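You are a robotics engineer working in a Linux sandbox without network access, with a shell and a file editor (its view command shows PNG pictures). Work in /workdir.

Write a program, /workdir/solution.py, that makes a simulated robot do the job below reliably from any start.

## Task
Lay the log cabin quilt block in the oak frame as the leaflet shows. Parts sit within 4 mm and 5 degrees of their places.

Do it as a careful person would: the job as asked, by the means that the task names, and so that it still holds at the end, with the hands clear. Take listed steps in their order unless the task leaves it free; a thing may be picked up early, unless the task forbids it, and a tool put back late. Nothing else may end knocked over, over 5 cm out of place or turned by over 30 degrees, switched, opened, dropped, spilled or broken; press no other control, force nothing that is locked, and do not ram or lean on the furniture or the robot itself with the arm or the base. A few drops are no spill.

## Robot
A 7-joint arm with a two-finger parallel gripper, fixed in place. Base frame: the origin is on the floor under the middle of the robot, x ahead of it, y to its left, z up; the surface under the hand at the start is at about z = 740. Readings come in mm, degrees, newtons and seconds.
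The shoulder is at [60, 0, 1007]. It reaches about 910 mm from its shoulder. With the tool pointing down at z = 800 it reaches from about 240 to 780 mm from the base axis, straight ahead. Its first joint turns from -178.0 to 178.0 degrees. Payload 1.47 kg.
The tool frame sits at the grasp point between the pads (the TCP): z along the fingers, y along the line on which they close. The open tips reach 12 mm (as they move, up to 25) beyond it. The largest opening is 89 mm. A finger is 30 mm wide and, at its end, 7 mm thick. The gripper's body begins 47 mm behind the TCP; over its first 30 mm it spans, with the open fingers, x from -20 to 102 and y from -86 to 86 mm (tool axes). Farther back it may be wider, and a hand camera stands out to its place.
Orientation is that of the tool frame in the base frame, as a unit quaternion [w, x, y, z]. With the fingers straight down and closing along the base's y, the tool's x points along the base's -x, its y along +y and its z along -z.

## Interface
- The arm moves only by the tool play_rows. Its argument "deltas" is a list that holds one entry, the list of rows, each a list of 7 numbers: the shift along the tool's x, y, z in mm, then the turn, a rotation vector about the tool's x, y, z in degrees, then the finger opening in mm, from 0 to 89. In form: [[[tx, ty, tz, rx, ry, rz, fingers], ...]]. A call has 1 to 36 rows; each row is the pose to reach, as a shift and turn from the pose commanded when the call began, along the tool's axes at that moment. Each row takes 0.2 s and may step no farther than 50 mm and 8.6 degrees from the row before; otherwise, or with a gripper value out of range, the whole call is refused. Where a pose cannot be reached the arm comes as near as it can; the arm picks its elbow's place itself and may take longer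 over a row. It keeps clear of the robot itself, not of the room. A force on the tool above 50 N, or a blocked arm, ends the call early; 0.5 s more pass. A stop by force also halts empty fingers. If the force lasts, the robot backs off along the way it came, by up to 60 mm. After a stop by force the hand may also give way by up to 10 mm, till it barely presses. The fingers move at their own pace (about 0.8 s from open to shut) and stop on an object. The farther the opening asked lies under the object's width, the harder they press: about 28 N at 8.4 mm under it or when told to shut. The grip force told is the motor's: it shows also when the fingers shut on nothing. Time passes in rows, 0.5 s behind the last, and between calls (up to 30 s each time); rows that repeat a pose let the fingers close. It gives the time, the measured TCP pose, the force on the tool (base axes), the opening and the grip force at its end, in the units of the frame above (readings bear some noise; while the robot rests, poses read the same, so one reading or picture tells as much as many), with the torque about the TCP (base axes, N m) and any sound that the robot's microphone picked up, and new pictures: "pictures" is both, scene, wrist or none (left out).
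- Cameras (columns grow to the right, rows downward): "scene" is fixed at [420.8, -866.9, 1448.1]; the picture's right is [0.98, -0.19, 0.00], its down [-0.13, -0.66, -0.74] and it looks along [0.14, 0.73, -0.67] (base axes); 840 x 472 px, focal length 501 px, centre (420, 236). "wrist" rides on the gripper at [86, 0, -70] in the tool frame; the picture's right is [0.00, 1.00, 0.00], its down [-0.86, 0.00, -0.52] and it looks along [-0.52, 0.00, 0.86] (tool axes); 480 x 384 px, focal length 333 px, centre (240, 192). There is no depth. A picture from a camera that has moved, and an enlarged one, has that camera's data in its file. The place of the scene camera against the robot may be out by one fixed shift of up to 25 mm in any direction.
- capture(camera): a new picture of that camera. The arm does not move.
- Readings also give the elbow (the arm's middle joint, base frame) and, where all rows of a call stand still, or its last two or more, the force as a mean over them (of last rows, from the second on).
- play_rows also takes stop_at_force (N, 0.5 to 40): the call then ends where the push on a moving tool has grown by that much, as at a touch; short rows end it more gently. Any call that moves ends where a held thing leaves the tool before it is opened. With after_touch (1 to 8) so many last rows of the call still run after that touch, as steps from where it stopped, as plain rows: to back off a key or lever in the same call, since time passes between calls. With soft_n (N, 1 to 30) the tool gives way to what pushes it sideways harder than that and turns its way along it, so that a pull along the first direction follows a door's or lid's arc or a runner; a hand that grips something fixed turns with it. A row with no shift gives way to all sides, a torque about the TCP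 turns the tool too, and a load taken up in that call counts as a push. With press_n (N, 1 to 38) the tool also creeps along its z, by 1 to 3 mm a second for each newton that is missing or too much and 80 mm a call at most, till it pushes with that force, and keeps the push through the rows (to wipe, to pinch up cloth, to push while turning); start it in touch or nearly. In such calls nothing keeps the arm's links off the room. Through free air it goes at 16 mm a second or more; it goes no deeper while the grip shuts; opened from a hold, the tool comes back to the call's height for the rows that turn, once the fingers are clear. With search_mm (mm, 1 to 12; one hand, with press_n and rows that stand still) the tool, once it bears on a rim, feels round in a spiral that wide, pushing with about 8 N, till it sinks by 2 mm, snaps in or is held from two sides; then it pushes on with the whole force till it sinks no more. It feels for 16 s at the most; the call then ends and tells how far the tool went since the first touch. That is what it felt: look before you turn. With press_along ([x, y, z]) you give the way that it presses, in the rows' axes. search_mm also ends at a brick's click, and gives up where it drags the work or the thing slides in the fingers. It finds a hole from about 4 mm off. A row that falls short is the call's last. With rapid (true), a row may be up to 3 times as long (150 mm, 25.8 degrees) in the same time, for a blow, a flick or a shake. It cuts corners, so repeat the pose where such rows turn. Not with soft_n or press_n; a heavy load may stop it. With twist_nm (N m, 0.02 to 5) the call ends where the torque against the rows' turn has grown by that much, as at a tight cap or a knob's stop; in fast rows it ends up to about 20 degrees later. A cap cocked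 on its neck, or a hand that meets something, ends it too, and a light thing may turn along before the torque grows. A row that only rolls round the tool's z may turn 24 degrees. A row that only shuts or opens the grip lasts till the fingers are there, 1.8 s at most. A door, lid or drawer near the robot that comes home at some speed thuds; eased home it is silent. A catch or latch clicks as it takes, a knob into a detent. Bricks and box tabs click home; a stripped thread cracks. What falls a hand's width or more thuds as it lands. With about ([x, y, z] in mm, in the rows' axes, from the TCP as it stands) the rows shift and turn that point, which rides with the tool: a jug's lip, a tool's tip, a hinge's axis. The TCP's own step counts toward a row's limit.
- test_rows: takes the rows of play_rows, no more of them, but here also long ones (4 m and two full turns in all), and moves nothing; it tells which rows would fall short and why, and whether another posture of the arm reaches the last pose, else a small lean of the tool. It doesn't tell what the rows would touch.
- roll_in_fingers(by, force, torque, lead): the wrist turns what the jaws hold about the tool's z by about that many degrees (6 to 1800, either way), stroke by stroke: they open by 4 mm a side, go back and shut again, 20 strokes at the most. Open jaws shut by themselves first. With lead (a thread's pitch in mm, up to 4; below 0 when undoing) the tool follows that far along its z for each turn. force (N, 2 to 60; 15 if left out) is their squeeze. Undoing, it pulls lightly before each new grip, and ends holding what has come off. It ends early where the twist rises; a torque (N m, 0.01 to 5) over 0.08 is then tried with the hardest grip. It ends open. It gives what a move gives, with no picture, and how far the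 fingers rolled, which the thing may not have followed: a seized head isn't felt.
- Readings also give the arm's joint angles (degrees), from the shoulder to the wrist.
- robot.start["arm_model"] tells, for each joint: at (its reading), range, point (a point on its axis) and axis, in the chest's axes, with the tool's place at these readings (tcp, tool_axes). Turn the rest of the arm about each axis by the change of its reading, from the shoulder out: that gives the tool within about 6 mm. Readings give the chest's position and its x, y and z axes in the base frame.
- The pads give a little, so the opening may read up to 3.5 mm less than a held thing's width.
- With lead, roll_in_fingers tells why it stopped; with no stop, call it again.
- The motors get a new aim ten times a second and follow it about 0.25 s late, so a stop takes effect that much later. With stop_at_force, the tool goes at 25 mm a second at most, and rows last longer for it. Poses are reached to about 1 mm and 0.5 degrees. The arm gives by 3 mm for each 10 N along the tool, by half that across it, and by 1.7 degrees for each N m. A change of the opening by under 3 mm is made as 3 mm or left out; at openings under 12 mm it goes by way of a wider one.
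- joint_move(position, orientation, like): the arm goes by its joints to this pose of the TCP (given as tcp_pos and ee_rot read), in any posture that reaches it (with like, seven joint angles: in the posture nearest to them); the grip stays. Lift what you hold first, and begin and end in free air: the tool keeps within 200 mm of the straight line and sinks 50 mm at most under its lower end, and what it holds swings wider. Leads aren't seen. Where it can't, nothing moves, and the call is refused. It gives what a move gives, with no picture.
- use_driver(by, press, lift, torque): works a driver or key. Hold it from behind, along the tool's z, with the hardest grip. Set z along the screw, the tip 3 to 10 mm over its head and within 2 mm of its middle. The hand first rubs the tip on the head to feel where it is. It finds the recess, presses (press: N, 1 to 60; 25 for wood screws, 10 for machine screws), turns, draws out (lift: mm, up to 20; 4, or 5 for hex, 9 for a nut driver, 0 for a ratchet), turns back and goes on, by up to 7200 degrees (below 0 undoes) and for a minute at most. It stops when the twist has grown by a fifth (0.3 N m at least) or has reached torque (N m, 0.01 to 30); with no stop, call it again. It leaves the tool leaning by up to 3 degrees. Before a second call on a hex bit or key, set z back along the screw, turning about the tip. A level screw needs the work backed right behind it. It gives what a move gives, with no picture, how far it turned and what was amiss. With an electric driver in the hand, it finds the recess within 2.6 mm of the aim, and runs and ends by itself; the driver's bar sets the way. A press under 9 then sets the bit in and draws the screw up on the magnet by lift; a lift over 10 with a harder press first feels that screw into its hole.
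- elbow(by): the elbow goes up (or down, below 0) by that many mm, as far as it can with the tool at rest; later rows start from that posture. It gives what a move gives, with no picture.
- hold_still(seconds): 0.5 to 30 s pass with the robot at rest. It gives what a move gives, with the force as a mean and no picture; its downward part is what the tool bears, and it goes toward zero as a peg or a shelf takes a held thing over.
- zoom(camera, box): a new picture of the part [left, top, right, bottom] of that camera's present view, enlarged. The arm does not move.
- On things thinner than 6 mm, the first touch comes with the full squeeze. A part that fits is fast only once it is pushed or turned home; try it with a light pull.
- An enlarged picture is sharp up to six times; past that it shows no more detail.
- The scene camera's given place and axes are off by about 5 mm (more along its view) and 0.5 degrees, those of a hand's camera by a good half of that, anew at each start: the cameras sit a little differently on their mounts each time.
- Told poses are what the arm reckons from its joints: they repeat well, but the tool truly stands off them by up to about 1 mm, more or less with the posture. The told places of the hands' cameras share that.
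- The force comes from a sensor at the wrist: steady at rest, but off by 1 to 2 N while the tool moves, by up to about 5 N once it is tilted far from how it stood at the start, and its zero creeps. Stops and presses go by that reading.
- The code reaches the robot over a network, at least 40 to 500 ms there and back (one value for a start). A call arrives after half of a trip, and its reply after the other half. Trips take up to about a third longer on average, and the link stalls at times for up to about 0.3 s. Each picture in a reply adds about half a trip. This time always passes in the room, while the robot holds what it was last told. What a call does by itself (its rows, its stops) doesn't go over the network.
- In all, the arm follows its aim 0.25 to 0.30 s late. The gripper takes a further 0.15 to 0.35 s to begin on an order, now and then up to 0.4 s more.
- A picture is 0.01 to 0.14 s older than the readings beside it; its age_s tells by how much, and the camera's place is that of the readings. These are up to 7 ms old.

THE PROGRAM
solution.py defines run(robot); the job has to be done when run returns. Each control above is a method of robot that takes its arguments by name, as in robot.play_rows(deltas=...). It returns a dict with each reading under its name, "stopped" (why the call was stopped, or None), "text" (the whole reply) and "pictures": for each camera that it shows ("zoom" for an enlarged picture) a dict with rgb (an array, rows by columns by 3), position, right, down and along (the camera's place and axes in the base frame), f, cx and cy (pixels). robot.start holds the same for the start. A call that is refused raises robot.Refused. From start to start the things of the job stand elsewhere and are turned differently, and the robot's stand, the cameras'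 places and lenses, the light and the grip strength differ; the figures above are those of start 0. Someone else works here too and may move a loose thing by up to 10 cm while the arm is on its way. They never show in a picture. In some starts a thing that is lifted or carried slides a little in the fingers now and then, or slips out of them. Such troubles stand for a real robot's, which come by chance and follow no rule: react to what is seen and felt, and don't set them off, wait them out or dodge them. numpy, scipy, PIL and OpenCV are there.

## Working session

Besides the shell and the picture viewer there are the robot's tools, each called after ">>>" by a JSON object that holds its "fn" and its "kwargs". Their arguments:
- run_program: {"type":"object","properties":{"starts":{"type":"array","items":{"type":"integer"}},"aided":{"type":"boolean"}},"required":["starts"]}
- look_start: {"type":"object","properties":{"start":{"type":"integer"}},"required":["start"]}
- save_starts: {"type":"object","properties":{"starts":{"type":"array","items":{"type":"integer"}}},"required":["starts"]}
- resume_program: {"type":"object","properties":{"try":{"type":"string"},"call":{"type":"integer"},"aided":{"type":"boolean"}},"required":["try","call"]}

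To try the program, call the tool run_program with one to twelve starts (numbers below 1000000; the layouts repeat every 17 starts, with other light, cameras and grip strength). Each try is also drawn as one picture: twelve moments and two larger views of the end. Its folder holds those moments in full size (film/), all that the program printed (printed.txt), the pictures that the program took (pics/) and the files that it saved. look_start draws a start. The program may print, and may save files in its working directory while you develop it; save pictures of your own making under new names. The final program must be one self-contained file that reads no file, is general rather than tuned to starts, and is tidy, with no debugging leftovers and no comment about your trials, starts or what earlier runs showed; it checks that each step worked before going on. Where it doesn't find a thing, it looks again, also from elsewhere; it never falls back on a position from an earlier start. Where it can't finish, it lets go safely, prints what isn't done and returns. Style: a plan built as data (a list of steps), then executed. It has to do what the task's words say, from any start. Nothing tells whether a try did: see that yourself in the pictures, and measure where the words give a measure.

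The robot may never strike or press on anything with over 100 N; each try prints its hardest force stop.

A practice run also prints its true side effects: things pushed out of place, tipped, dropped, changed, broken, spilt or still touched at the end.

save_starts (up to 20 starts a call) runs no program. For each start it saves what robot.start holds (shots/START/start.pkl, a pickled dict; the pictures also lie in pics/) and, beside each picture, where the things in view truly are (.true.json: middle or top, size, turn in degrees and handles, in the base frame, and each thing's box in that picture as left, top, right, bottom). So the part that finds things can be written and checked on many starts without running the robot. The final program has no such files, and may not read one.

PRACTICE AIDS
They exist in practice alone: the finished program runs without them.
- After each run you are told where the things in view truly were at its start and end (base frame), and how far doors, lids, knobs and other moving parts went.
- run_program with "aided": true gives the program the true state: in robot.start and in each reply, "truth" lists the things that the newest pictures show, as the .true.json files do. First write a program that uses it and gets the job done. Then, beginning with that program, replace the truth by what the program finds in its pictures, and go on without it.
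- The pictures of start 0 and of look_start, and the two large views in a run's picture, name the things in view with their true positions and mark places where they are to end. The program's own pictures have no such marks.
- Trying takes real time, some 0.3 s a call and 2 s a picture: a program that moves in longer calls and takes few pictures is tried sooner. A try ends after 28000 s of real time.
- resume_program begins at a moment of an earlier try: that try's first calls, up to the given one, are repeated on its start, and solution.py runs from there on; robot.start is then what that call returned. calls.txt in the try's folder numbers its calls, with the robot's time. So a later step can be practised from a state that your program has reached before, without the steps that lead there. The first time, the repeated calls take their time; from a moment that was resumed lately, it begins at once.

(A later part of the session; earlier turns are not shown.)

View /tmp/m0.png

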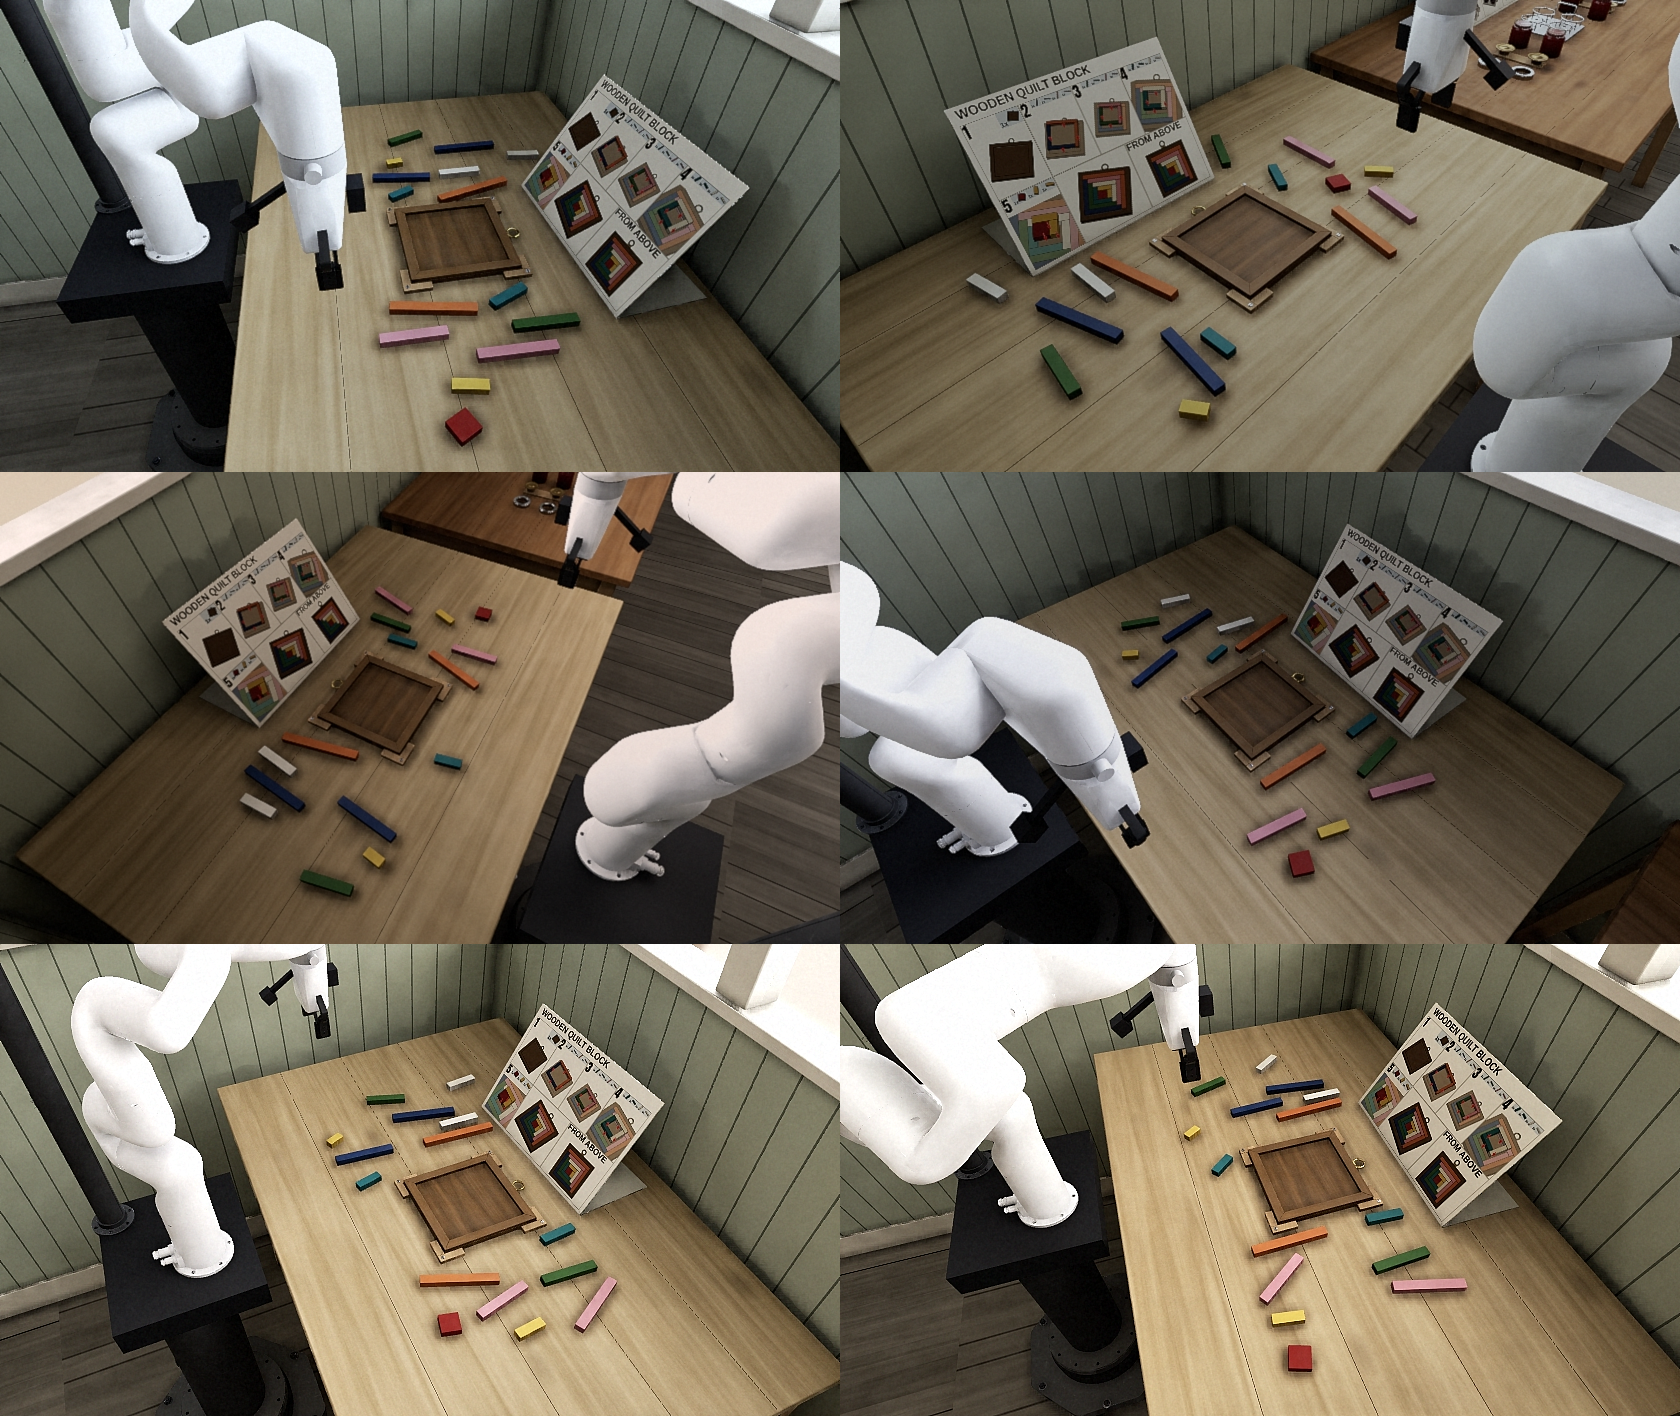

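View /tmp/m6.png

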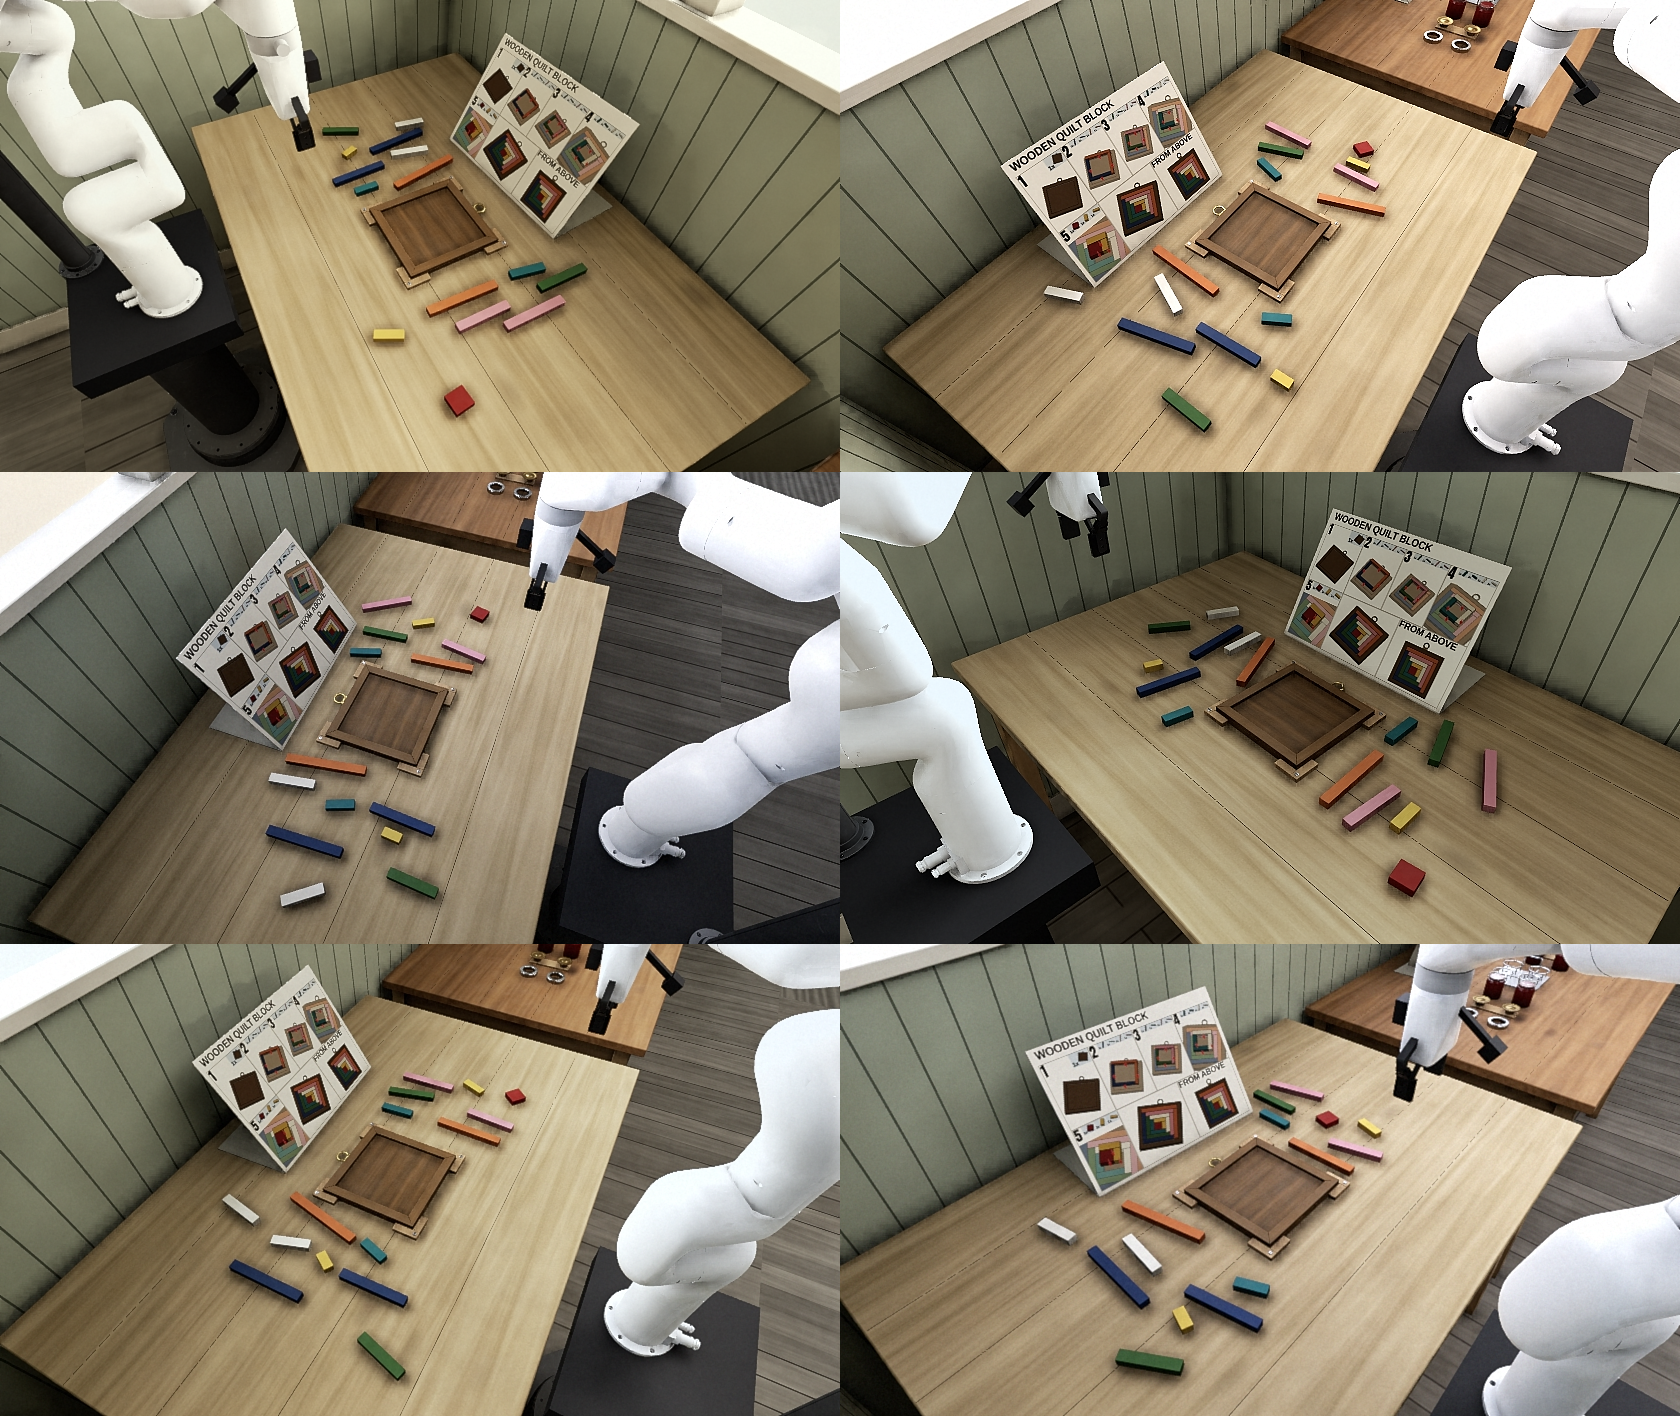

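View /tmp/m12.png

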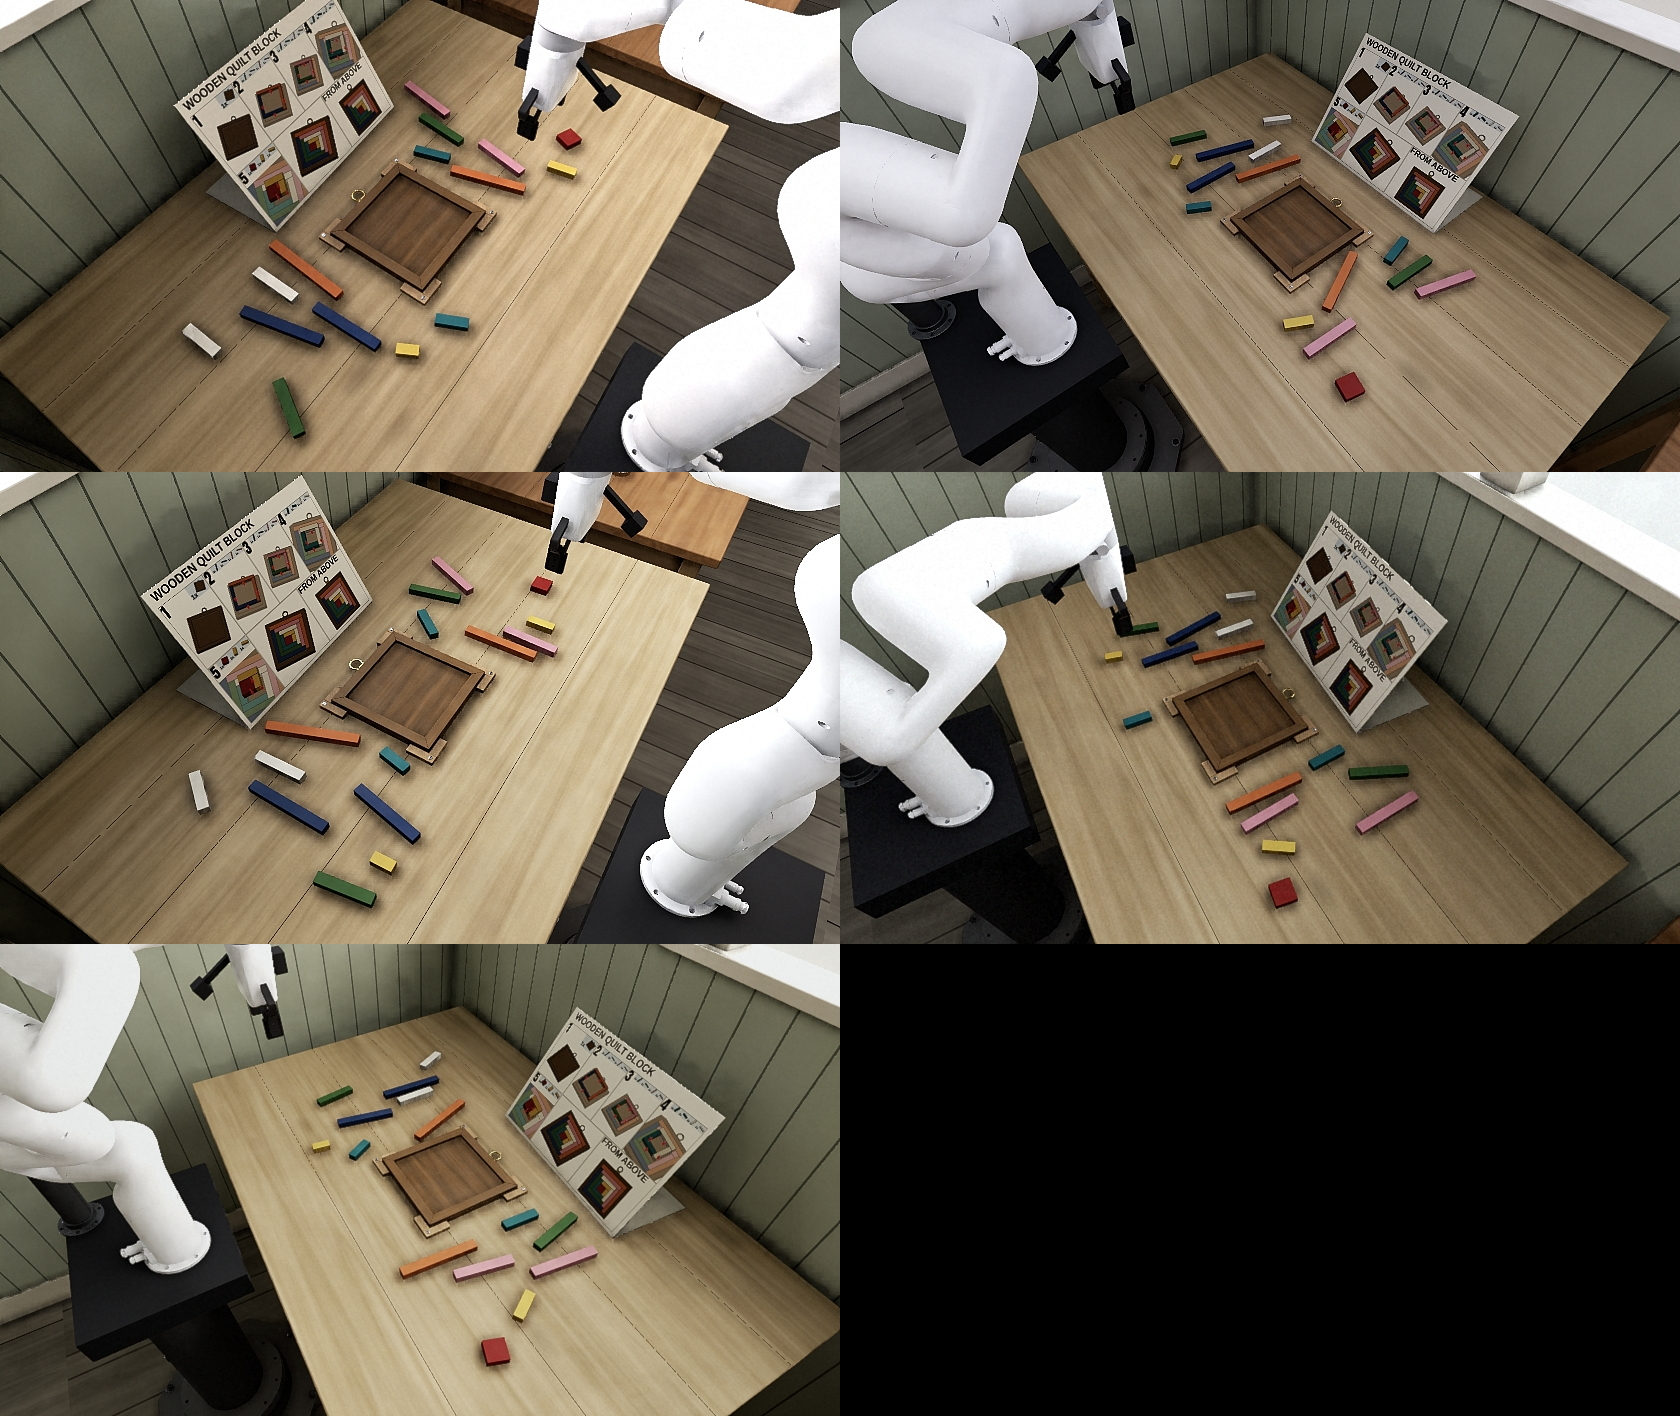

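```bash
cd /workdir; python3 - <<'EOF'
import json, numpy as np, collections
D=collections.defaultdict(list)
for s in range(17):
    seen={}
    for c in ('scene','wrist'):
        for x in json.load(open(f'shots/{s}/pics/000_{c}.true.json'))['things']:
            seen[x['name']]=x
    for n,x in seen.items(): D[n].append(x['centre'][:2]+[x['yaw']])
    print(s,len(seen),[ (n,x['centre'],x['yaw']) for n,x in seen.items() if 'strip' not in n and 'red' not in n], seen['short white strip']['centre'], seen['short white strip']['yaw'])
for n,v in D.items():
    v=np.array(v); print(n,len(v),v.min(0),v.max(0), np.hypot(v[:,0]-60,v[:,1]).max().round())
EOF
cat > solution.py <<'EOF'
import numpy as np
def proj(p,X):
    d=np.asarray(X,float)-p['position']
    return np.array([p['cx']+p['f']*(d@p['right'])/(d@p['along']),p['cy']+p['f']*(d@p['down'])/(d@p['along'])])
def run(robot):
    p=robot.start['pictures']['scene']
    def z(pts):
        uv=np.array([proj(p,x) for x in pts])
        b=[int(max(0,uv[:,0].min())),int(max(0,uv[:,1].min())),int(min(840,uv[:,0].max())),int(min(472,uv[:,1].max()))]
        robot.zoom(camera='scene',box=b)
    z([[x,y,zz] for (x,zz) in ((800,740),(980,1030)) for y in (-360,140)])
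    z([[x,y,zz] for (x,zz) in ((800,740),(900,890)) for y in (-360,-140)])
EOF
```

```text
0 16 [('oak frame', [648.0, -100.0, 750.0], -90.0)] [881.0, 185.0, 748.0] -8.0
1 16 [('oak frame', [648.0, -100.0, 750.0], -90.0)] [864.0, 286.0, 748.0] 10.0
2 15 [] [717.0, 249.0, 748.0] 1.0
3 15 [] [693.0, 330.0, 748.0] -21.0
4 15 [] [808.0, 294.0, 748.0] 5.0
5 16 [('oak frame', [648.0, -100.0, 750.0], -90.0)] [674.0, 333.0, 748.0] 36.0
6 16 [('oak frame', [648.0, -100.0, 750.0], -90.0)] [754.0, 264.0, 748.0] -10.0
7 15 [] [876.0, 268.0, 748.0] 22.0
8 15 [] [622.0, 334.0, 748.0] 38.0
9 15 [] [776.0, 293.0, 748.0] -26.0
10 15 [] [723.0, 150.0, 748.0] 18.0
11 16 [('oak frame', [648.0, -100.0, 750.0], -90.0)] [846.0, 232.0, 748.0] 9.0
12 16 [('oak frame', [648.0, -100.0, 750.0], -90.0)] [777.0, 310.0, 748.0] -1.0
13 15 [] [849.0, 235.0, 748.0] -27.0
14 16 [('oak frame', [648.0, -100.0, 750.0], -90.0)] [817.0, 287.0, 748.0] -34.0
15 16 [('oak frame', [648.0, -100.0, 750.0], -90.0)] [832.0, 254.0, 748.0] -19.0
16 15 [] [820.0, 308.0, 748.0] 26.0
red square 17 [ 449. -524.  -40.] [ 664. -355.   26.] 712.0
short yellow strip 17 [408. 116. -36.] [639. 263.  37.] 599.0
long yellow strip 17 [ 422. -460.  -35.] [ 657. -292.   38.] 721.0
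short teal strip 17 [419. -25. -28.] [657. 148.  39.] 604.0
long teal strip 17 [ 686. -307.  -38.] [ 767. -254.   24.] 768.0
short white strip 17 [622. 150. -34.] [881. 334.  38.] 859.0
long white strip 17 [684. 130. -25.] [868. 186.  11.] 818.0
short green strip 17 [439. 242. -33.] [639. 328.  30.] 665.0
long green strip 17 [ 716. -376.  -33.] [ 880. -281.   20.] 867.0
short pink strip 17 [ 463. -381.  -15.] [ 607. -324.   35.] 653.0
long pink strip 17 [ 669. -454.  -24.] [ 806. -394.   35.] 852.0
short blue strip 17 [472. 132. -11.] [591. 170.  12.] 554.0
long blue strip 17 [657. 200. -16.] [742. 249.  16.] 726.0
short orange strip 17 [ 486. -307.  -22.] [ 606. -256.   24.] 612.0
long orange strip 17 [690.  61. -13.] [794. 110.  25.] 738.0
oak frame 8 [ 648. -100.  -90.] [ 648. -100.  -90.] 596.0
```

>>> {"fn": "run_program", "kwargs": {"starts": [0,1,2,3,4,5,6,7,8,9,10,11], "aided": true}}

```text
start 0: the program ran to its end; ended at 1 s after 2 calls; force stops 0; side effects: none; picture: runs/003_start0/film.png
truly, at the start (base frame, mm): red square middle [546.0, -507.0, 748.0], turned 26.0 degrees; short yellow strip middle [549.0, 207.0, 748.0], turned 6.0 degrees; long yellow strip middle [573.0, -444.0, 748.0], turned -12.0 degrees; short teal strip middle [545.0, 76.0, 748.0], turned 25.0 degrees; long teal strip middle [692.0, -273.0, 748.0], turned 24.0 degrees; short white strip middle [881.0, 185.0, 748.0], turned -8.0 degrees; long white strip middle [700.0, 137.0, 748.0], turned 0.0 degrees; short green strip middle [596.0, 322.0, 748.0], turned 22.0 degrees; long green strip middle [737.0, -345.0, 748.0], turned -3.0 degrees; short pink strip middle [503.0, -332.0, 748.0], turned -1.0 degrees; long pink strip middle [669.0, -394.0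, 748.0], turned -2.0 degrees; short blue strip middle [556.0, 141.0, 748.0], turned -8.0 degrees; long blue strip middle [742.0, 249.0, 748.0], turned 0.0 degrees; short orange strip middle [548.0, -277.0, 748.0], turned -12.0 degrees; long orange strip middle [715.0, 61.0, 748.0], turned 15.0 degrees; oak frame middle [648.0, -100.0, 750.0], turned -90.0 degrees
truly, at the end (base frame, mm): red square middle [546.0, -507.0, 748.0], turned 26.0 degrees; short yellow strip middle [549.0, 207.0, 748.0], turned 6.0 degrees; long yellow strip middle [573.0, -444.0, 748.0], turned -12.0 degrees; short teal strip middle [545.0, 76.0, 748.0], turned 25.0 degrees; long teal strip middle [692.0, -273.0, 748.0], turned 24.0 degrees; short white strip middle [881.0, 185.0, 748.0], turned -8.0 degrees; long white strip middle [700.0, 137.0, 748.0], turned 0.0 degrees; short green strip middle [596.0, 322.0, 748.0], turned 22.0 degrees; long green strip middle [737.0, -345.0, 748.0], turned -3.0 degrees; short pink strip middle [503.0, -332.0, 748.0], turned -1.0 degrees; long pink strip middle [669.0, -394.0, 748.0], turned -2.0 degrees; short blue strip middle [556.0, 141.0, 748.0], turned -8.0 degrees; long blue strip middle [742.0, 249.0, 748.0], turned 0.0 degrees; short orange strip middle [548.0, -277.0, 748.0], turned -12.0 degrees; long orange strip middle [715.0, 61.0, 748.0], turned 15.0 degrees; oak frame middle [648.0, -100.0, 750.0], turned -90.0 degrees

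start 1: the program ran to its end; ended at 1 s after 2 calls; force stops 0; side effects: none; picture: runs/003_start1/film.png
truly, at the start (base frame, mm): red square middle [612.0, -355.0, 748.0], turned -26.0 degrees; short yellow strip middle [435.0, 214.0, 748.0], turned 33.0 degrees; long yellow strip middle [574.0, -448.0, 748.0], turned 38.0 degrees; short teal strip middle [495.0, 109.0, 748.0], turned 0.0 degrees; long teal strip middle [719.0, -288.0, 748.0], turned -32.0 degrees; short white strip middle [864.0, 286.0, 748.0], turned 10.0 degrees; long white strip middle [745.0, 159.0, 748.0], turned 0.0 degrees; short green strip middle [628.0, 300.0, 748.0], turned -10.0 degrees; long green strip middle [880.0, -281.0, 748.0], turned -33.0 degrees; short pink strip middle [490.0, -368.0, 748.0], turned -15.0 degrees; long pink strip middle [733.0, -409.0, 748.0], turned -4.0 degrees; short blue strip middle [501.0, 158.0, 748.0], turned -8.0 degrees; long blue strip middle [692.0, 224.0, 748.0], turned 16.0 degrees; short orange strip middle [486.0, -262.0, 748.0], turned -13.0 degrees; long orange strip middle [708.0, 102.0, 748.0], turned 11.0 degrees; oak frame middle [648.0, -100.0, 750.0], turned -90.0 degrees
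truly, at the end (base frame, mm): red square middle [612.0, -355.0, 748.0], turned -26.0 degrees; short yellow strip middle [435.0, 214.0, 748.0], turned 33.0 degrees; long yellow strip middle [574.0, -448.0, 748.0], turned 38.0 degrees; short teal strip middle [495.0, 109.0, 748.0], turned 0.0 degrees; long teal strip middle [719.0, -288.0, 748.0], turned -32.0 degrees; short white strip middle [864.0, 286.0, 748.0], turned 10.0 degrees; long white strip middle [745.0, 159.0, 748.0], turned 0.0 degrees; short green strip middle [628.0, 300.0, 748.0], turned -10.0 degrees; long green strip middle [880.0, -281.0, 748.0], turned -33.0 degrees; short pink strip middle [490.0, -368.0, 748.0], turned -15.0 degrees; long pink strip middle [733.0, -409.0, 748.0], turned -4.0 degrees; short blue strip middle [501.0, 158.0, 748.0], turned -8.0 degrees; long blue strip middle [692.0, 224.0, 748.0], turned 16.0 degrees; short orange strip middle [486.0, -262.0, 748.0], turned -13.0 degrees; long orange strip middle [708.0, 102.0, 748.0], turned 11.0 degrees; oak frame middle [648.0, -100.0, 750.0], turned -90.0 degrees

start 2: the program ran to its end; ended at 0 s after 2 calls; force stops 0; side effects: none; picture: runs/003_start2/film.png
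truly, at the start (base frame, mm): red square middle [537.0, -501.0, 748.0], turned 6.0 degrees; short yellow strip middle [452.0, 230.0, 748.0], turned -9.0 degrees; long yellow strip middle [626.0, -438.0, 748.0], turned -21.0 degrees; short teal strip middle [419.0, -25.0, 748.0], turned 11.0 degrees; long teal strip middle [686.0, -301.0, 748.0], turned 5.0 degrees; short white strip middle [717.0, 249.0, 748.0], turned 1.0 degrees; long white strip middle [749.0, 147.0, 748.0], turned -8.0 degrees; short green strip middle [505.0, 310.0, 748.0], turned 11.0 degrees; long green strip middle [751.0, -350.0, 748.0], turned 0.0 degrees; short pink strip middle [498.0, -346.0, 748.0], turned 4.0 degrees; long pink strip middle [791.0, -434.0, 748.0], turned -17.0 degrees; short blue strip middle [507.0, 169.0, 748.0], turned -8.0 degrees; long blue strip middle [715.0, 201.0, 748.0], turned -7.0 degrees; short orange strip middle [523.0, -273.0, 748.0], turned -18.0 degrees; long orange strip middle [690.0, 72.0, 748.0], turned 11.0 degrees
truly, at the end (base frame, mm): red square middle [537.0, -501.0, 748.0], turned 6.0 degrees; short yellow strip middle [452.0, 230.0, 748.0], turned -9.0 degrees; long yellow strip middle [626.0, -438.0, 748.0], turned -21.0 degrees; short teal strip middle [419.0, -25.0, 748.0], turned 11.0 degrees; long teal strip middle [686.0, -301.0, 748.0], turned 5.0 degrees; short white strip middle [717.0, 249.0, 748.0], turned 1.0 degrees; long white strip middle [749.0, 147.0, 748.0], turned -8.0 degrees; short green strip middle [505.0, 310.0, 748.0], turned 11.0 degrees; long green strip middle [751.0, -350.0, 748.0], turned 0.0 degrees; short pink strip middle [498.0, -346.0, 748.0], turned 4.0 degrees; long pink strip middle [791.0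, -434.0, 748.0], turned -17.0 degrees; short blue strip middle [507.0, 169.0, 748.0], turned -8.0 degrees; long blue strip middle [715.0, 201.0, 748.0], turned -7.0 degrees; short orange strip middle [523.0, -273.0, 748.0], turned -18.0 degrees; long orange strip middle [690.0, 72.0, 748.0], turned 11.0 degrees

start 3: the program ran to its end; ended at 1 s after 2 calls; force stops 0; side effects: none; picture: runs/003_start3/film.png
truly, at the start (base frame, mm): red square middle [449.0, -435.0, 748.0], turned -28.0 degrees; short yellow strip middle [487.0, 227.0, 748.0], turned -36.0 degrees; long yellow strip middle [540.0, -427.0, 748.0], turned -22.0 degrees; short teal strip middle [657.0, 89.0, 748.0], turned 11.0 degrees; long teal strip middle [767.0, -299.0, 748.0], turned -1.0 degrees; short white strip middle [693.0, 330.0, 748.0], turned -21.0 degrees; long white strip middle [758.0, 140.0, 748.0], turned -15.0 degrees; short green strip middle [569.0, 313.0, 748.0], turned -26.0 degrees; long green strip middle [730.0, -376.0, 748.0], turned 5.0 degrees; short pink strip middle [463.0, -353.0, 748.0], turned -14.0 degrees; long pink strip middle [713.0, -454.0, 748.0], turned -24.0 degrees; short blue strip middle [511.0, 149.0, 748.0], turned 12.0 degrees; long blue strip middle [661.0, 224.0, 748.0], turned 5.0 degrees; short orange strip middle [579.0, -277.0, 748.0], turned -6.0 degrees; long orange strip middle [794.0, 74.0, 748.0], turned 5.0 degrees
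truly, at the end (base frame, mm): red square middle [449.0, -435.0, 748.0], turned -28.0 degrees; short yellow strip middle [487.0, 227.0, 748.0], turned -36.0 degrees; long yellow strip middle [540.0, -427.0, 748.0], turned -22.0 degrees; short teal strip middle [657.0, 89.0, 748.0], turned 11.0 degrees; long teal strip middle [767.0, -299.0, 748.0], turned -1.0 degrees; short white strip middle [693.0, 330.0, 748.0], turned -21.0 degrees; long white strip middle [758.0, 140.0, 748.0], turned -15.0 degrees; short green strip middle [569.0, 313.0, 748.0], turned -26.0 degrees; long green strip middle [730.0, -376.0, 748.0], turned 5.0 degrees; short pink strip middle [463.0, -353.0, 748.0], turned -14.0 degrees; long pink strip middle [713.0, -454.0, 748.0], turned -24.0 degrees; short blue strip middle [511.0, 149.0, 748.0], turned 12.0 degrees; long blue strip middle [661.0, 224.0, 748.0], turned 5.0 degrees; short orange strip middle [579.0, -277.0, 748.0], turned -6.0 degrees; long orange strip middle [794.0, 74.0, 748.0], turned 5.0 degrees

start 4: the program ran to its end; ended at 0 s after 2 calls; force stops 0; side effects: none; picture: runs/003_start4/film.png
truly, at the start (base frame, mm): red square middle [455.0, -366.0, 748.0], turned -14.0 degrees; short yellow strip middle [423.0, 213.0, 748.0], turned 25.0 degrees; long yellow strip middle [590.0, -437.0, 748.0], turned 5.0 degrees; short teal strip middle [449.0, 49.0, 748.0], turned 14.0 degrees; long teal strip middle [762.0, -262.0, 748.0], turned 4.0 degrees; short white strip middle [808.0, 294.0, 748.0], turned 5.0 degrees; long white strip middle [732.0, 154.0, 748.0], turned -2.0 degrees; short green strip middle [596.0, 310.0, 748.0], turned -19.0 degrees; long green strip middle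 [728.0, -358.0, 748.0], turned -5.0 degrees; short pink strip middle [574.0, -360.0, 748.0], turned 13.0 degrees; long pink strip middle [736.0, -441.0, 748.0], turned 28.0 degrees; short blue strip middle [472.0, 137.0, 748.0], turned -5.0 degrees; long blue strip middle [662.0, 213.0, 748.0], turned -13.0 degrees; short orange strip middle [518.0, -282.0, 748.0], turned -22.0 degrees; long orange strip middle [709.0, 110.0, 748.0], turned -4.0 degrees
truly, at the end (base frame, mm): red square middle [455.0, -366.0, 748.0], turned -14.0 degrees; short yellow strip middle [423.0, 213.0, 748.0], turned 25.0 degrees; long yellow strip middle [590.0, -437.0, 748.0], turned 5.0 degrees; short teal strip middle [449.0, 49.0, 748.0], turned 14.0 degrees; long teal strip middle [762.0, -262.0, 748.0], turned 4.0 degrees; short white strip middle [808.0, 294.0, 748.0], turned 5.0 degrees; long white strip middle [732.0, 154.0, 748.0], turned -2.0 degrees; short green strip middle [596.0, 310.0, 748.0], turned -19.0 degrees; long green strip middle [728.0, -358.0, 748.0], turned -5.0 degrees; short pink strip middle [574.0, -360.0, 748.0], turned 13.0 degrees; long pink strip middle [736.0, -441.0, 748.0], turned 28.0 degrees; short blue strip middle [472.0, 137.0, 748.0], turned -5.0 degrees; long blue strip middle [662.0, 213.0, 748.0], turned -13.0 degrees; short orange strip middle [518.0, -282.0, 748.0], turned -22.0 degrees; long orange strip middle [709.0, 110.0, 748.0], turned -4.0 degrees

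start 5: the program ran to its end; ended at 0 s after 2 calls; force stops 0; side effects: none; picture: runs/003_start5/film.png
truly, at the start (base frame, mm): red square middle [463.0, -484.0, 748.0], turned -19.0 degrees; short yellow strip middle [408.0, 116.0, 748.0], turned 33.0 degrees; long yellow strip middle [469.0, -411.0, 748.0], turned -10.0 degrees; short teal strip middle [452.0, -10.0, 748.0], turned 39.0 degrees; long teal strip middle [742.0, -259.0, 748.0], turned -4.0 degrees; short white strip middle [674.0, 333.0, 748.0], turned 36.0 degrees; long white strip middle [769.0, 152.0, 748.0], turned 1.0 degrees; short green strip middle [490.0, 284.0, 748.0], turned 18.0 degrees; long green strip middle [724.0, -365.0, 748.0], turned 2.0 degrees; short pink strip middle [486.0, -331.0, 748.0], turned 35.0 degrees; long pink strip middle [747.0, -431.0, 748.0], turned -15.0 degrees; short blue strip middle [590.0, 160.0, 748.0], turned 3.0 degrees; long blue strip middle [715.0, 210.0, 748.0], turned -7.0 degrees; short orange strip middle [529.0, -256.0, 748.0], turned 0.0 degrees; long orange strip middle [718.0, 110.0, 748.0], turned 3.0 degrees; oak frame middle [648.0, -100.0, 750.0], turned -90.0 degrees
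truly, at the end (base frame, mm): red square middle [463.0, -484.0, 748.0], turned -19.0 degrees; short yellow strip middle [408.0, 116.0, 748.0], turned 33.0 degrees; long yellow strip middle [469.0, -411.0, 748.0], turned -10.0 degrees; short teal strip middle [452.0, -10.0, 748.0], turned 39.0 degrees; long teal strip middle [742.0, -259.0, 748.0], turned -4.0 degrees; short white strip middle [674.0, 333.0, 748.0], turned 36.0 degrees; long white strip middle [769.0, 152.0, 748.0], turned 1.0 degrees; short green strip middle [490.0, 284.0, 748.0], turned 18.0 degrees; long green strip middle [724.0, -365.0, 748.0], turned 2.0 degrees; short pink strip middle [486.0, -331.0, 748.0], turned 35.0 degrees; long pink strip middle [747.0, -431.0, 748.0], turned -15.0 degrees; short blue strip middle [590.0, 160.0, 748.0], turned 3.0 degrees; long blue strip middle [715.0, 210.0, 748.0], turned -7.0 degrees; short orange strip middle [529.0, -256.0, 748.0], turned 0.0 degrees; long orange strip middle [718.0, 110.0, 748.0], turned 3.0 degrees; oak frame middle [648.0, -100.0, 750.0], turned -90.0 degrees

start 6: the program ran to its end; ended at 0 s after 2 calls; force stops 0; side effects: none; picture: runs/003_start6/film.png
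truly, at the start (base frame, mm): red square middle [478.0, -482.0, 748.0], turned 6.0 degrees; short yellow strip middle [557.0, 229.0, 748.0], turned 23.0 degrees; long yellow strip middle [422.0, -308.0, 748.0], turned -27.0 degrees; short teal strip middle [544.0, 84.0, 748.0], turned -1.0 degrees; long teal strip middle [751.0, -307.0, 748.0], turned -11.0 degrees; short white strip middle [754.0, 264.0, 748.0], turned -10.0 degrees; long white strip middle [700.0, 157.0, 748.0], turned -14.0 degrees; short green strip middle [570.0, 324.0, 748.0], turned -26.0 degrees; long green strip middle [807.0, -355.0, 748.0], turned -1.0 degrees; short pink strip middle [607.0, -357.0, 748.0], turned -1.0 degrees; long pink strip middle [703.0, -399.0, 748.0], turned -1.0 degrees; short blue strip middle [548.0, 143.0, 748.0], turned 2.0 degrees; long blue strip middle [689.0, 214.0, 748.0], turned 5.0 degrees; short orange strip middle [593.0, -301.0, 748.0], turned -3.0 degrees; long orange strip middle [699.0, 70.0, 748.0], turned 10.0 degrees; oak frame middle [648.0, -100.0, 750.0], turned -90.0 degrees
truly, at the end (base frame, mm): red square middle [478.0, -482.0, 748.0], turned 6.0 degrees; short yellow strip middle [557.0, 229.0, 748.0], turned 23.0 degrees; long yellow strip middle [422.0, -308.0, 748.0], turned -27.0 degrees; short teal strip middle [544.0, 84.0, 748.0], turned -1.0 degrees; long teal strip middle [751.0, -307.0, 748.0], turned -11.0 degrees; short white strip middle [754.0, 264.0, 748.0], turned -10.0 degrees; long white strip middle [700.0, 157.0, 748.0], turned -14.0 degrees; short green strip middle [570.0, 324.0, 748.0], turned -26.0 degrees; long green strip middle [807.0, -355.0, 748.0], turned -1.0 degrees; short pink strip middle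 [607.0, -357.0, 748.0], turned -1.0 degrees; long pink strip middle [703.0, -399.0, 748.0], turned -1.0 degrees; short blue strip middle [548.0, 143.0, 748.0], turned 2.0 degrees; long blue strip middle [689.0, 214.0, 748.0], turned 5.0 degrees; short orange strip middle [593.0, -301.0, 748.0], turned -3.0 degrees; long orange strip middle [699.0, 70.0, 748.0], turned 10.0 degrees; oak frame middle [648.0, -100.0, 750.0], turned -90.0 degrees

start 7: the program ran to its end; ended at 1 s after 2 calls; force stops 0; side effects: none; picture: runs/003_start7/film.png
truly, at the start (base frame, mm): red square middle [579.0, -484.0, 748.0], turned -34.0 degrees; short yellow strip middle [408.0, 164.0, 748.0], turned 1.0 degrees; long yellow strip middle [563.0, -424.0, 748.0], turned 3.0 degrees; short teal strip middle [486.0, 65.0, 748.0], turned 30.0 degrees; long teal strip middle [739.0, -281.0, 748.0], turned -19.0 degrees; short white strip middle [876.0, 268.0, 748.0], turned 22.0 degrees; long white strip middle [701.0, 144.0, 748.0], turned -25.0 degrees; short green strip middle [518.0, 305.0, 748.0], turned -2.0 degrees; long green strip middle [754.0, -356.0, 748.0], turned 18.0 degrees; short pink strip middle [546.0, -381.0, 748.0], turned -2.0 degrees; long pink strip middle [773.0, -420.0, 748.0], turned -3.0 degrees; short blue strip middle [533.0, 164.0, 748.0], turned 3.0 degrees; long blue strip middle [658.0, 229.0, 748.0], turned 14.0 degrees; short orange strip middle [512.0, -292.0, 748.0], turned 18.0 degrees; long orange strip middle [713.0, 78.0, 748.0], turned -4.0 degrees
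truly, at the end (base frame, mm): red square middle [579.0, -484.0, 748.0], turned -34.0 degrees; short yellow strip middle [408.0, 164.0, 748.0], turned 1.0 degrees; long yellow strip middle [563.0, -424.0, 748.0], turned 3.0 degrees; short teal strip middle [486.0, 65.0, 748.0], turned 30.0 degrees; long teal strip middle [739.0, -281.0, 748.0], turned -19.0 degrees; short white strip middle [876.0, 268.0, 748.0], turned 22.0 degrees; long white strip middle [701.0, 144.0, 748.0], turned -25.0 degrees; short green strip middle [518.0, 305.0, 748.0], turned -2.0 degrees; long green strip middle [754.0, -356.0, 748.0], turned 18.0 degrees; short pink strip middle [546.0, -381.0, 748.0], turned -2.0 degrees; long pink strip middle [773.0, -420.0, 748.0], turned -3.0 degrees; short blue strip middle [533.0, 164.0, 748.0], turned 3.0 degrees; long blue strip middle [658.0, 229.0, 748.0], turned 14.0 degrees; short orange strip middle [512.0, -292.0, 748.0], turned 18.0 degrees; long orange strip middle [713.0, 78.0, 748.0], turned -4.0 degrees

start 8: the program ran to its end; ended at 1 s after 2 calls; force stops 0; side effects: none; picture: runs/003_start8/film.png
truly, at the start (base frame, mm): red square middle [523.0, -492.0, 748.0], turned -13.0 degrees; short yellow strip middle [511.0, 171.0, 748.0], turned -3.0 degrees; long yellow strip middle [657.0, -405.0, 748.0], turned 32.0 degrees; short teal strip middle [636.0, 148.0, 748.0], turned 22.0 degrees; long teal strip middle [760.0, -254.0, 748.0], turned 19.0 degrees; short white strip middle [622.0, 334.0, 748.0], turned 38.0 degrees; long white strip middle [756.0, 137.0, 748.0], turned 11.0 degrees; short green strip middle [439.0, 242.0, 748.0], turned -2.0 degrees; long green strip middle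 [738.0, -331.0, 748.0], turned 6.0 degrees; short pink strip middle [524.0, -348.0, 748.0], turned -9.0 degrees; long pink strip middle [779.0, -439.0, 748.0], turned 35.0 degrees; short blue strip middle [505.0, 132.0, 748.0], turned -2.0 degrees; long blue strip middle [669.0, 243.0, 748.0], turned 4.0 degrees; short orange strip middle [563.0, -289.0, 748.0], turned 6.0 degrees; long orange strip middle [707.0, 75.0, 748.0], turned 10.0 degrees
truly, at the end (base frame, mm): red square middle [523.0, -492.0, 748.0], turned -13.0 degrees; short yellow strip middle [511.0, 171.0, 748.0], turned -3.0 degrees; long yellow strip middle [657.0, -405.0, 748.0], turned 32.0 degrees; short teal strip middle [636.0, 148.0, 748.0], turned 22.0 degrees; long teal strip middle [760.0, -254.0, 748.0], turned 19.0 degrees; short white strip middle [622.0, 334.0, 748.0], turned 38.0 degrees; long white strip middle [756.0, 137.0, 748.0], turned 11.0 degrees; short green strip middle [439.0, 242.0, 748.0], turned -2.0 degrees; long green strip middle [738.0, -331.0, 748.0], turned 6.0 degrees; short pink strip middle [524.0, -348.0, 748.0], turned -9.0 degrees; long pink strip middle [779.0, -439.0, 748.0], turned 35.0 degrees; short blue strip middle [505.0, 132.0, 748.0], turned -2.0 degrees; long blue strip middle [669.0, 243.0, 748.0], turned 4.0 degrees; short orange strip middle [563.0, -289.0, 748.0], turned 6.0 degrees; long orange strip middle [707.0, 75.0, 748.0], turned 10.0 degrees

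start 9: the program ran to its end; ended at 0 s after 2 calls; force stops 0; side effects: none; picture: runs/003_start9/film.png
truly, at the start (base frame, mm): red square middle [481.0, -471.0, 748.0], turned 9.0 degrees; short yellow strip middle [517.0, 221.0, 748.0], turned -20.0 degrees; long yellow strip middle [571.0, -404.0, 748.0], turned 1.0 degrees; short teal strip middle [454.0, 49.0, 748.0], turned -11.0 degrees; long teal strip middle [740.0, -275.0, 748.0], turned 0.0 degrees; short white strip middle [776.0, 293.0, 748.0], turned -26.0 degrees; long white strip middle [721.0, 155.0, 748.0], turned 0.0 degrees; short green strip middle [639.0, 328.0, 748.0], turned -33.0 degrees; long green strip middle [767.0, -345.0, 748.0], turned 20.0 degrees; short pink strip middle [550.0, -354.0, 748.0], turned -5.0 degrees; long pink strip middle [748.0, -453.0, 748.0], turned 28.0 degrees; short blue strip middle [508.0, 151.0, 748.0], turned -11.0 degrees; long blue strip middle [681.0, 200.0, 748.0], turned 6.0 degrees; short orange strip middle [577.0, -290.0, 748.0], turned 3.0 degrees; long orange strip middle [696.0, 82.0, 748.0], turned 25.0 degrees
truly, at the end (base frame, mm): red square middle [481.0, -471.0, 748.0], turned 9.0 degrees; short yellow strip middle [517.0, 221.0, 748.0], turned -20.0 degrees; long yellow strip middle [571.0, -404.0, 748.0], turned 1.0 degrees; short teal strip middle [454.0, 49.0, 748.0], turned -11.0 degrees; long teal strip middle [740.0, -275.0, 748.0], turned 0.0 degrees; short white strip middle [776.0, 293.0, 748.0], turned -26.0 degrees; long white strip middle [721.0, 155.0, 748.0], turned 0.0 degrees; short green strip middle [639.0, 328.0, 748.0], turned -33.0 degrees; long green strip middle [767.0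, -345.0, 748.0], turned 20.0 degrees; short pink strip middle [550.0, -354.0, 748.0], turned -5.0 degrees; long pink strip middle [748.0, -453.0, 748.0], turned 28.0 degrees; short blue strip middle [508.0, 151.0, 748.0], turned -11.0 degrees; long blue strip middle [681.0, 200.0, 748.0], turned 6.0 degrees; short orange strip middle [577.0, -290.0, 748.0], turned 3.0 degrees; long orange strip middle [696.0, 82.0, 748.0], turned 25.0 degrees

start 10: the program ran to its end; ended at 1 s after 2 calls; force stops 0; side effects: none; picture: runs/003_start10/film.png
truly, at the start (base frame, mm): red square middle [469.0, -477.0, 748.0], turned -40.0 degrees; short yellow strip middle [639.0, 155.0, 748.0], turned -32.0 degrees; long yellow strip middle [580.0, -460.0, 748.0], turned -20.0 degrees; short teal strip middle [566.0, 90.0, 748.0], turned -18.0 degrees; long teal strip middle [718.0, -292.0, 748.0], turned 5.0 degrees; short white strip middle [723.0, 150.0, 748.0], turned 18.0 degrees; long white strip middle [868.0, 130.0, 748.0], turned -11.0 degrees; short green strip middle [450.0, 266.0, 748.0], turned -16.0 degrees; long green strip middle [716.0, -365.0, 748.0], turned 14.0 degrees; short pink strip middle [496.0, -365.0, 748.0], turned -3.0 degrees; long pink strip middle [697.0, -427.0, 748.0], turned 3.0 degrees; short blue strip middle [527.0, 161.0, 748.0], turned 1.0 degrees; long blue strip middle [717.0, 240.0, 748.0], turned 1.0 degrees; short orange strip middle [528.0, -305.0, 748.0], turned -1.0 degrees; long orange strip middle [703.0, 68.0, 748.0], turned -13.0 degrees
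truly, at the end (base frame, mm): red square middle [469.0, -477.0, 748.0], turned -40.0 degrees; short yellow strip middle [639.0, 155.0, 748.0], turned -32.0 degrees; long yellow strip middle [580.0, -460.0, 748.0], turned -20.0 degrees; short teal strip middle [566.0, 90.0, 748.0], turned -18.0 degrees; long teal strip middle [718.0, -292.0, 748.0], turned 5.0 degrees; short white strip middle [723.0, 150.0, 748.0], turned 18.0 degrees; long white strip middle [868.0, 130.0, 748.0], turned -11.0 degrees; short green strip middle [450.0, 266.0, 748.0], turned -16.0 degrees; long green strip middle [716.0, -365.0, 748.0], turned 14.0 degrees; short pink strip middle [496.0, -365.0, 748.0], turned -3.0 degrees; long pink strip middle [697.0, -427.0, 748.0], turned 3.0 degrees; short blue strip middle [527.0, 161.0, 748.0], turned 1.0 degrees; long blue strip middle [717.0, 240.0, 748.0], turned 1.0 degrees; short orange strip middle [528.0, -305.0, 748.0], turned -1.0 degrees; long orange strip middle [703.0, 68.0, 748.0], turned -13.0 degrees

start 11: the program ran to its end; ended at 0 s after 2 calls; force stops 0; side effects: none; picture: runs/003_start11/film.png
truly, at the start (base frame, mm): red square middle [664.0, -377.0, 748.0], turned -16.0 degrees; short yellow strip middle [531.0, 213.0, 748.0], turned -21.0 degrees; long yellow strip middle [571.0, -411.0, 748.0], turned -16.0 degrees; short teal strip middle [489.0, 96.0, 748.0], turned 23.0 degrees; long teal strip middle [759.0, -299.0, 748.0], turned -2.0 degrees; short white strip middle [846.0, 232.0, 748.0], turned 9.0 degrees; long white strip middle [684.0, 167.0, 748.0], turned -8.0 degrees; short green strip middle [517.0, 294.0, 748.0], turned 30.0 degrees; long green strip middle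 [805.0, -354.0, 748.0], turned -1.0 degrees; short pink strip middle [554.0, -324.0, 748.0], turned 14.0 degrees; long pink strip middle [792.0, -428.0, 748.0], turned 14.0 degrees; short blue strip middle [499.0, 156.0, 748.0], turned 11.0 degrees; long blue strip middle [680.0, 225.0, 748.0], turned -5.0 degrees; short orange strip middle [600.0, -258.0, 748.0], turned 1.0 degrees; long orange strip middle [716.0, 89.0, 748.0], turned 12.0 degrees; oak frame middle [648.0, -100.0, 750.0], turned -90.0 degrees
truly, at the end (base frame, mm): red square middle [664.0, -377.0, 748.0], turned -16.0 degrees; short yellow strip middle [531.0, 213.0, 748.0], turned -21.0 degrees; long yellow strip middle [571.0, -411.0, 748.0], turned -16.0 degrees; short teal strip middle [489.0, 96.0, 748.0], turned 23.0 degrees; long teal strip middle [759.0, -299.0, 748.0], turned -2.0 degrees; short white strip middle [846.0, 232.0, 748.0], turned 9.0 degrees; long white strip middle [684.0, 167.0, 748.0], turned -8.0 degrees; short green strip middle [517.0, 294.0, 748.0], turned 30.0 degrees; long green strip middle [805.0, -354.0, 748.0], turned -1.0 degrees; short pink strip middle [554.0, -324.0, 748.0], turned 14.0 degrees; long pink strip middle [792.0, -428.0, 748.0], turned 14.0 degrees; short blue strip middle [499.0, 156.0, 748.0], turned 11.0 degrees; long blue strip middle [680.0, 225.0, 748.0], turned -5.0 degrees; short orange strip middle [600.0, -258.0, 748.0], turned 1.0 degrees; long orange strip middle [716.0, 89.0, 748.0], turned 12.0 degrees; oak frame middle [648.0, -100.0, 750.0], turned -90.0 degrees
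```

```bash
cd /workdir; ls runs; cat > /tmp/m2.py <<'EOF'
import json, numpy as np, cv2, glob
from PIL import Image
ims=[]
for s in range(12):
    ims.append(np.array(Image.open(f'runs/003_start{s}/pics/002_zoom.png').convert('RGB')))
ims=[cv2.resize(i,(560,315),interpolation=cv2.INTER_AREA) for i in ims]
Image.fromarray(np.vstack([np.hstack(ims[i:i+3]) for i in (0,3,6,9)])).save('/tmp/z.png')
EOF
python3 /tmp/m2.py
```

```text
002_start0
003_start0
003_start1
003_start10
003_start11
003_start2
003_start3
003_start4
003_start5
003_start6
003_start7
003_start8
003_start9
```

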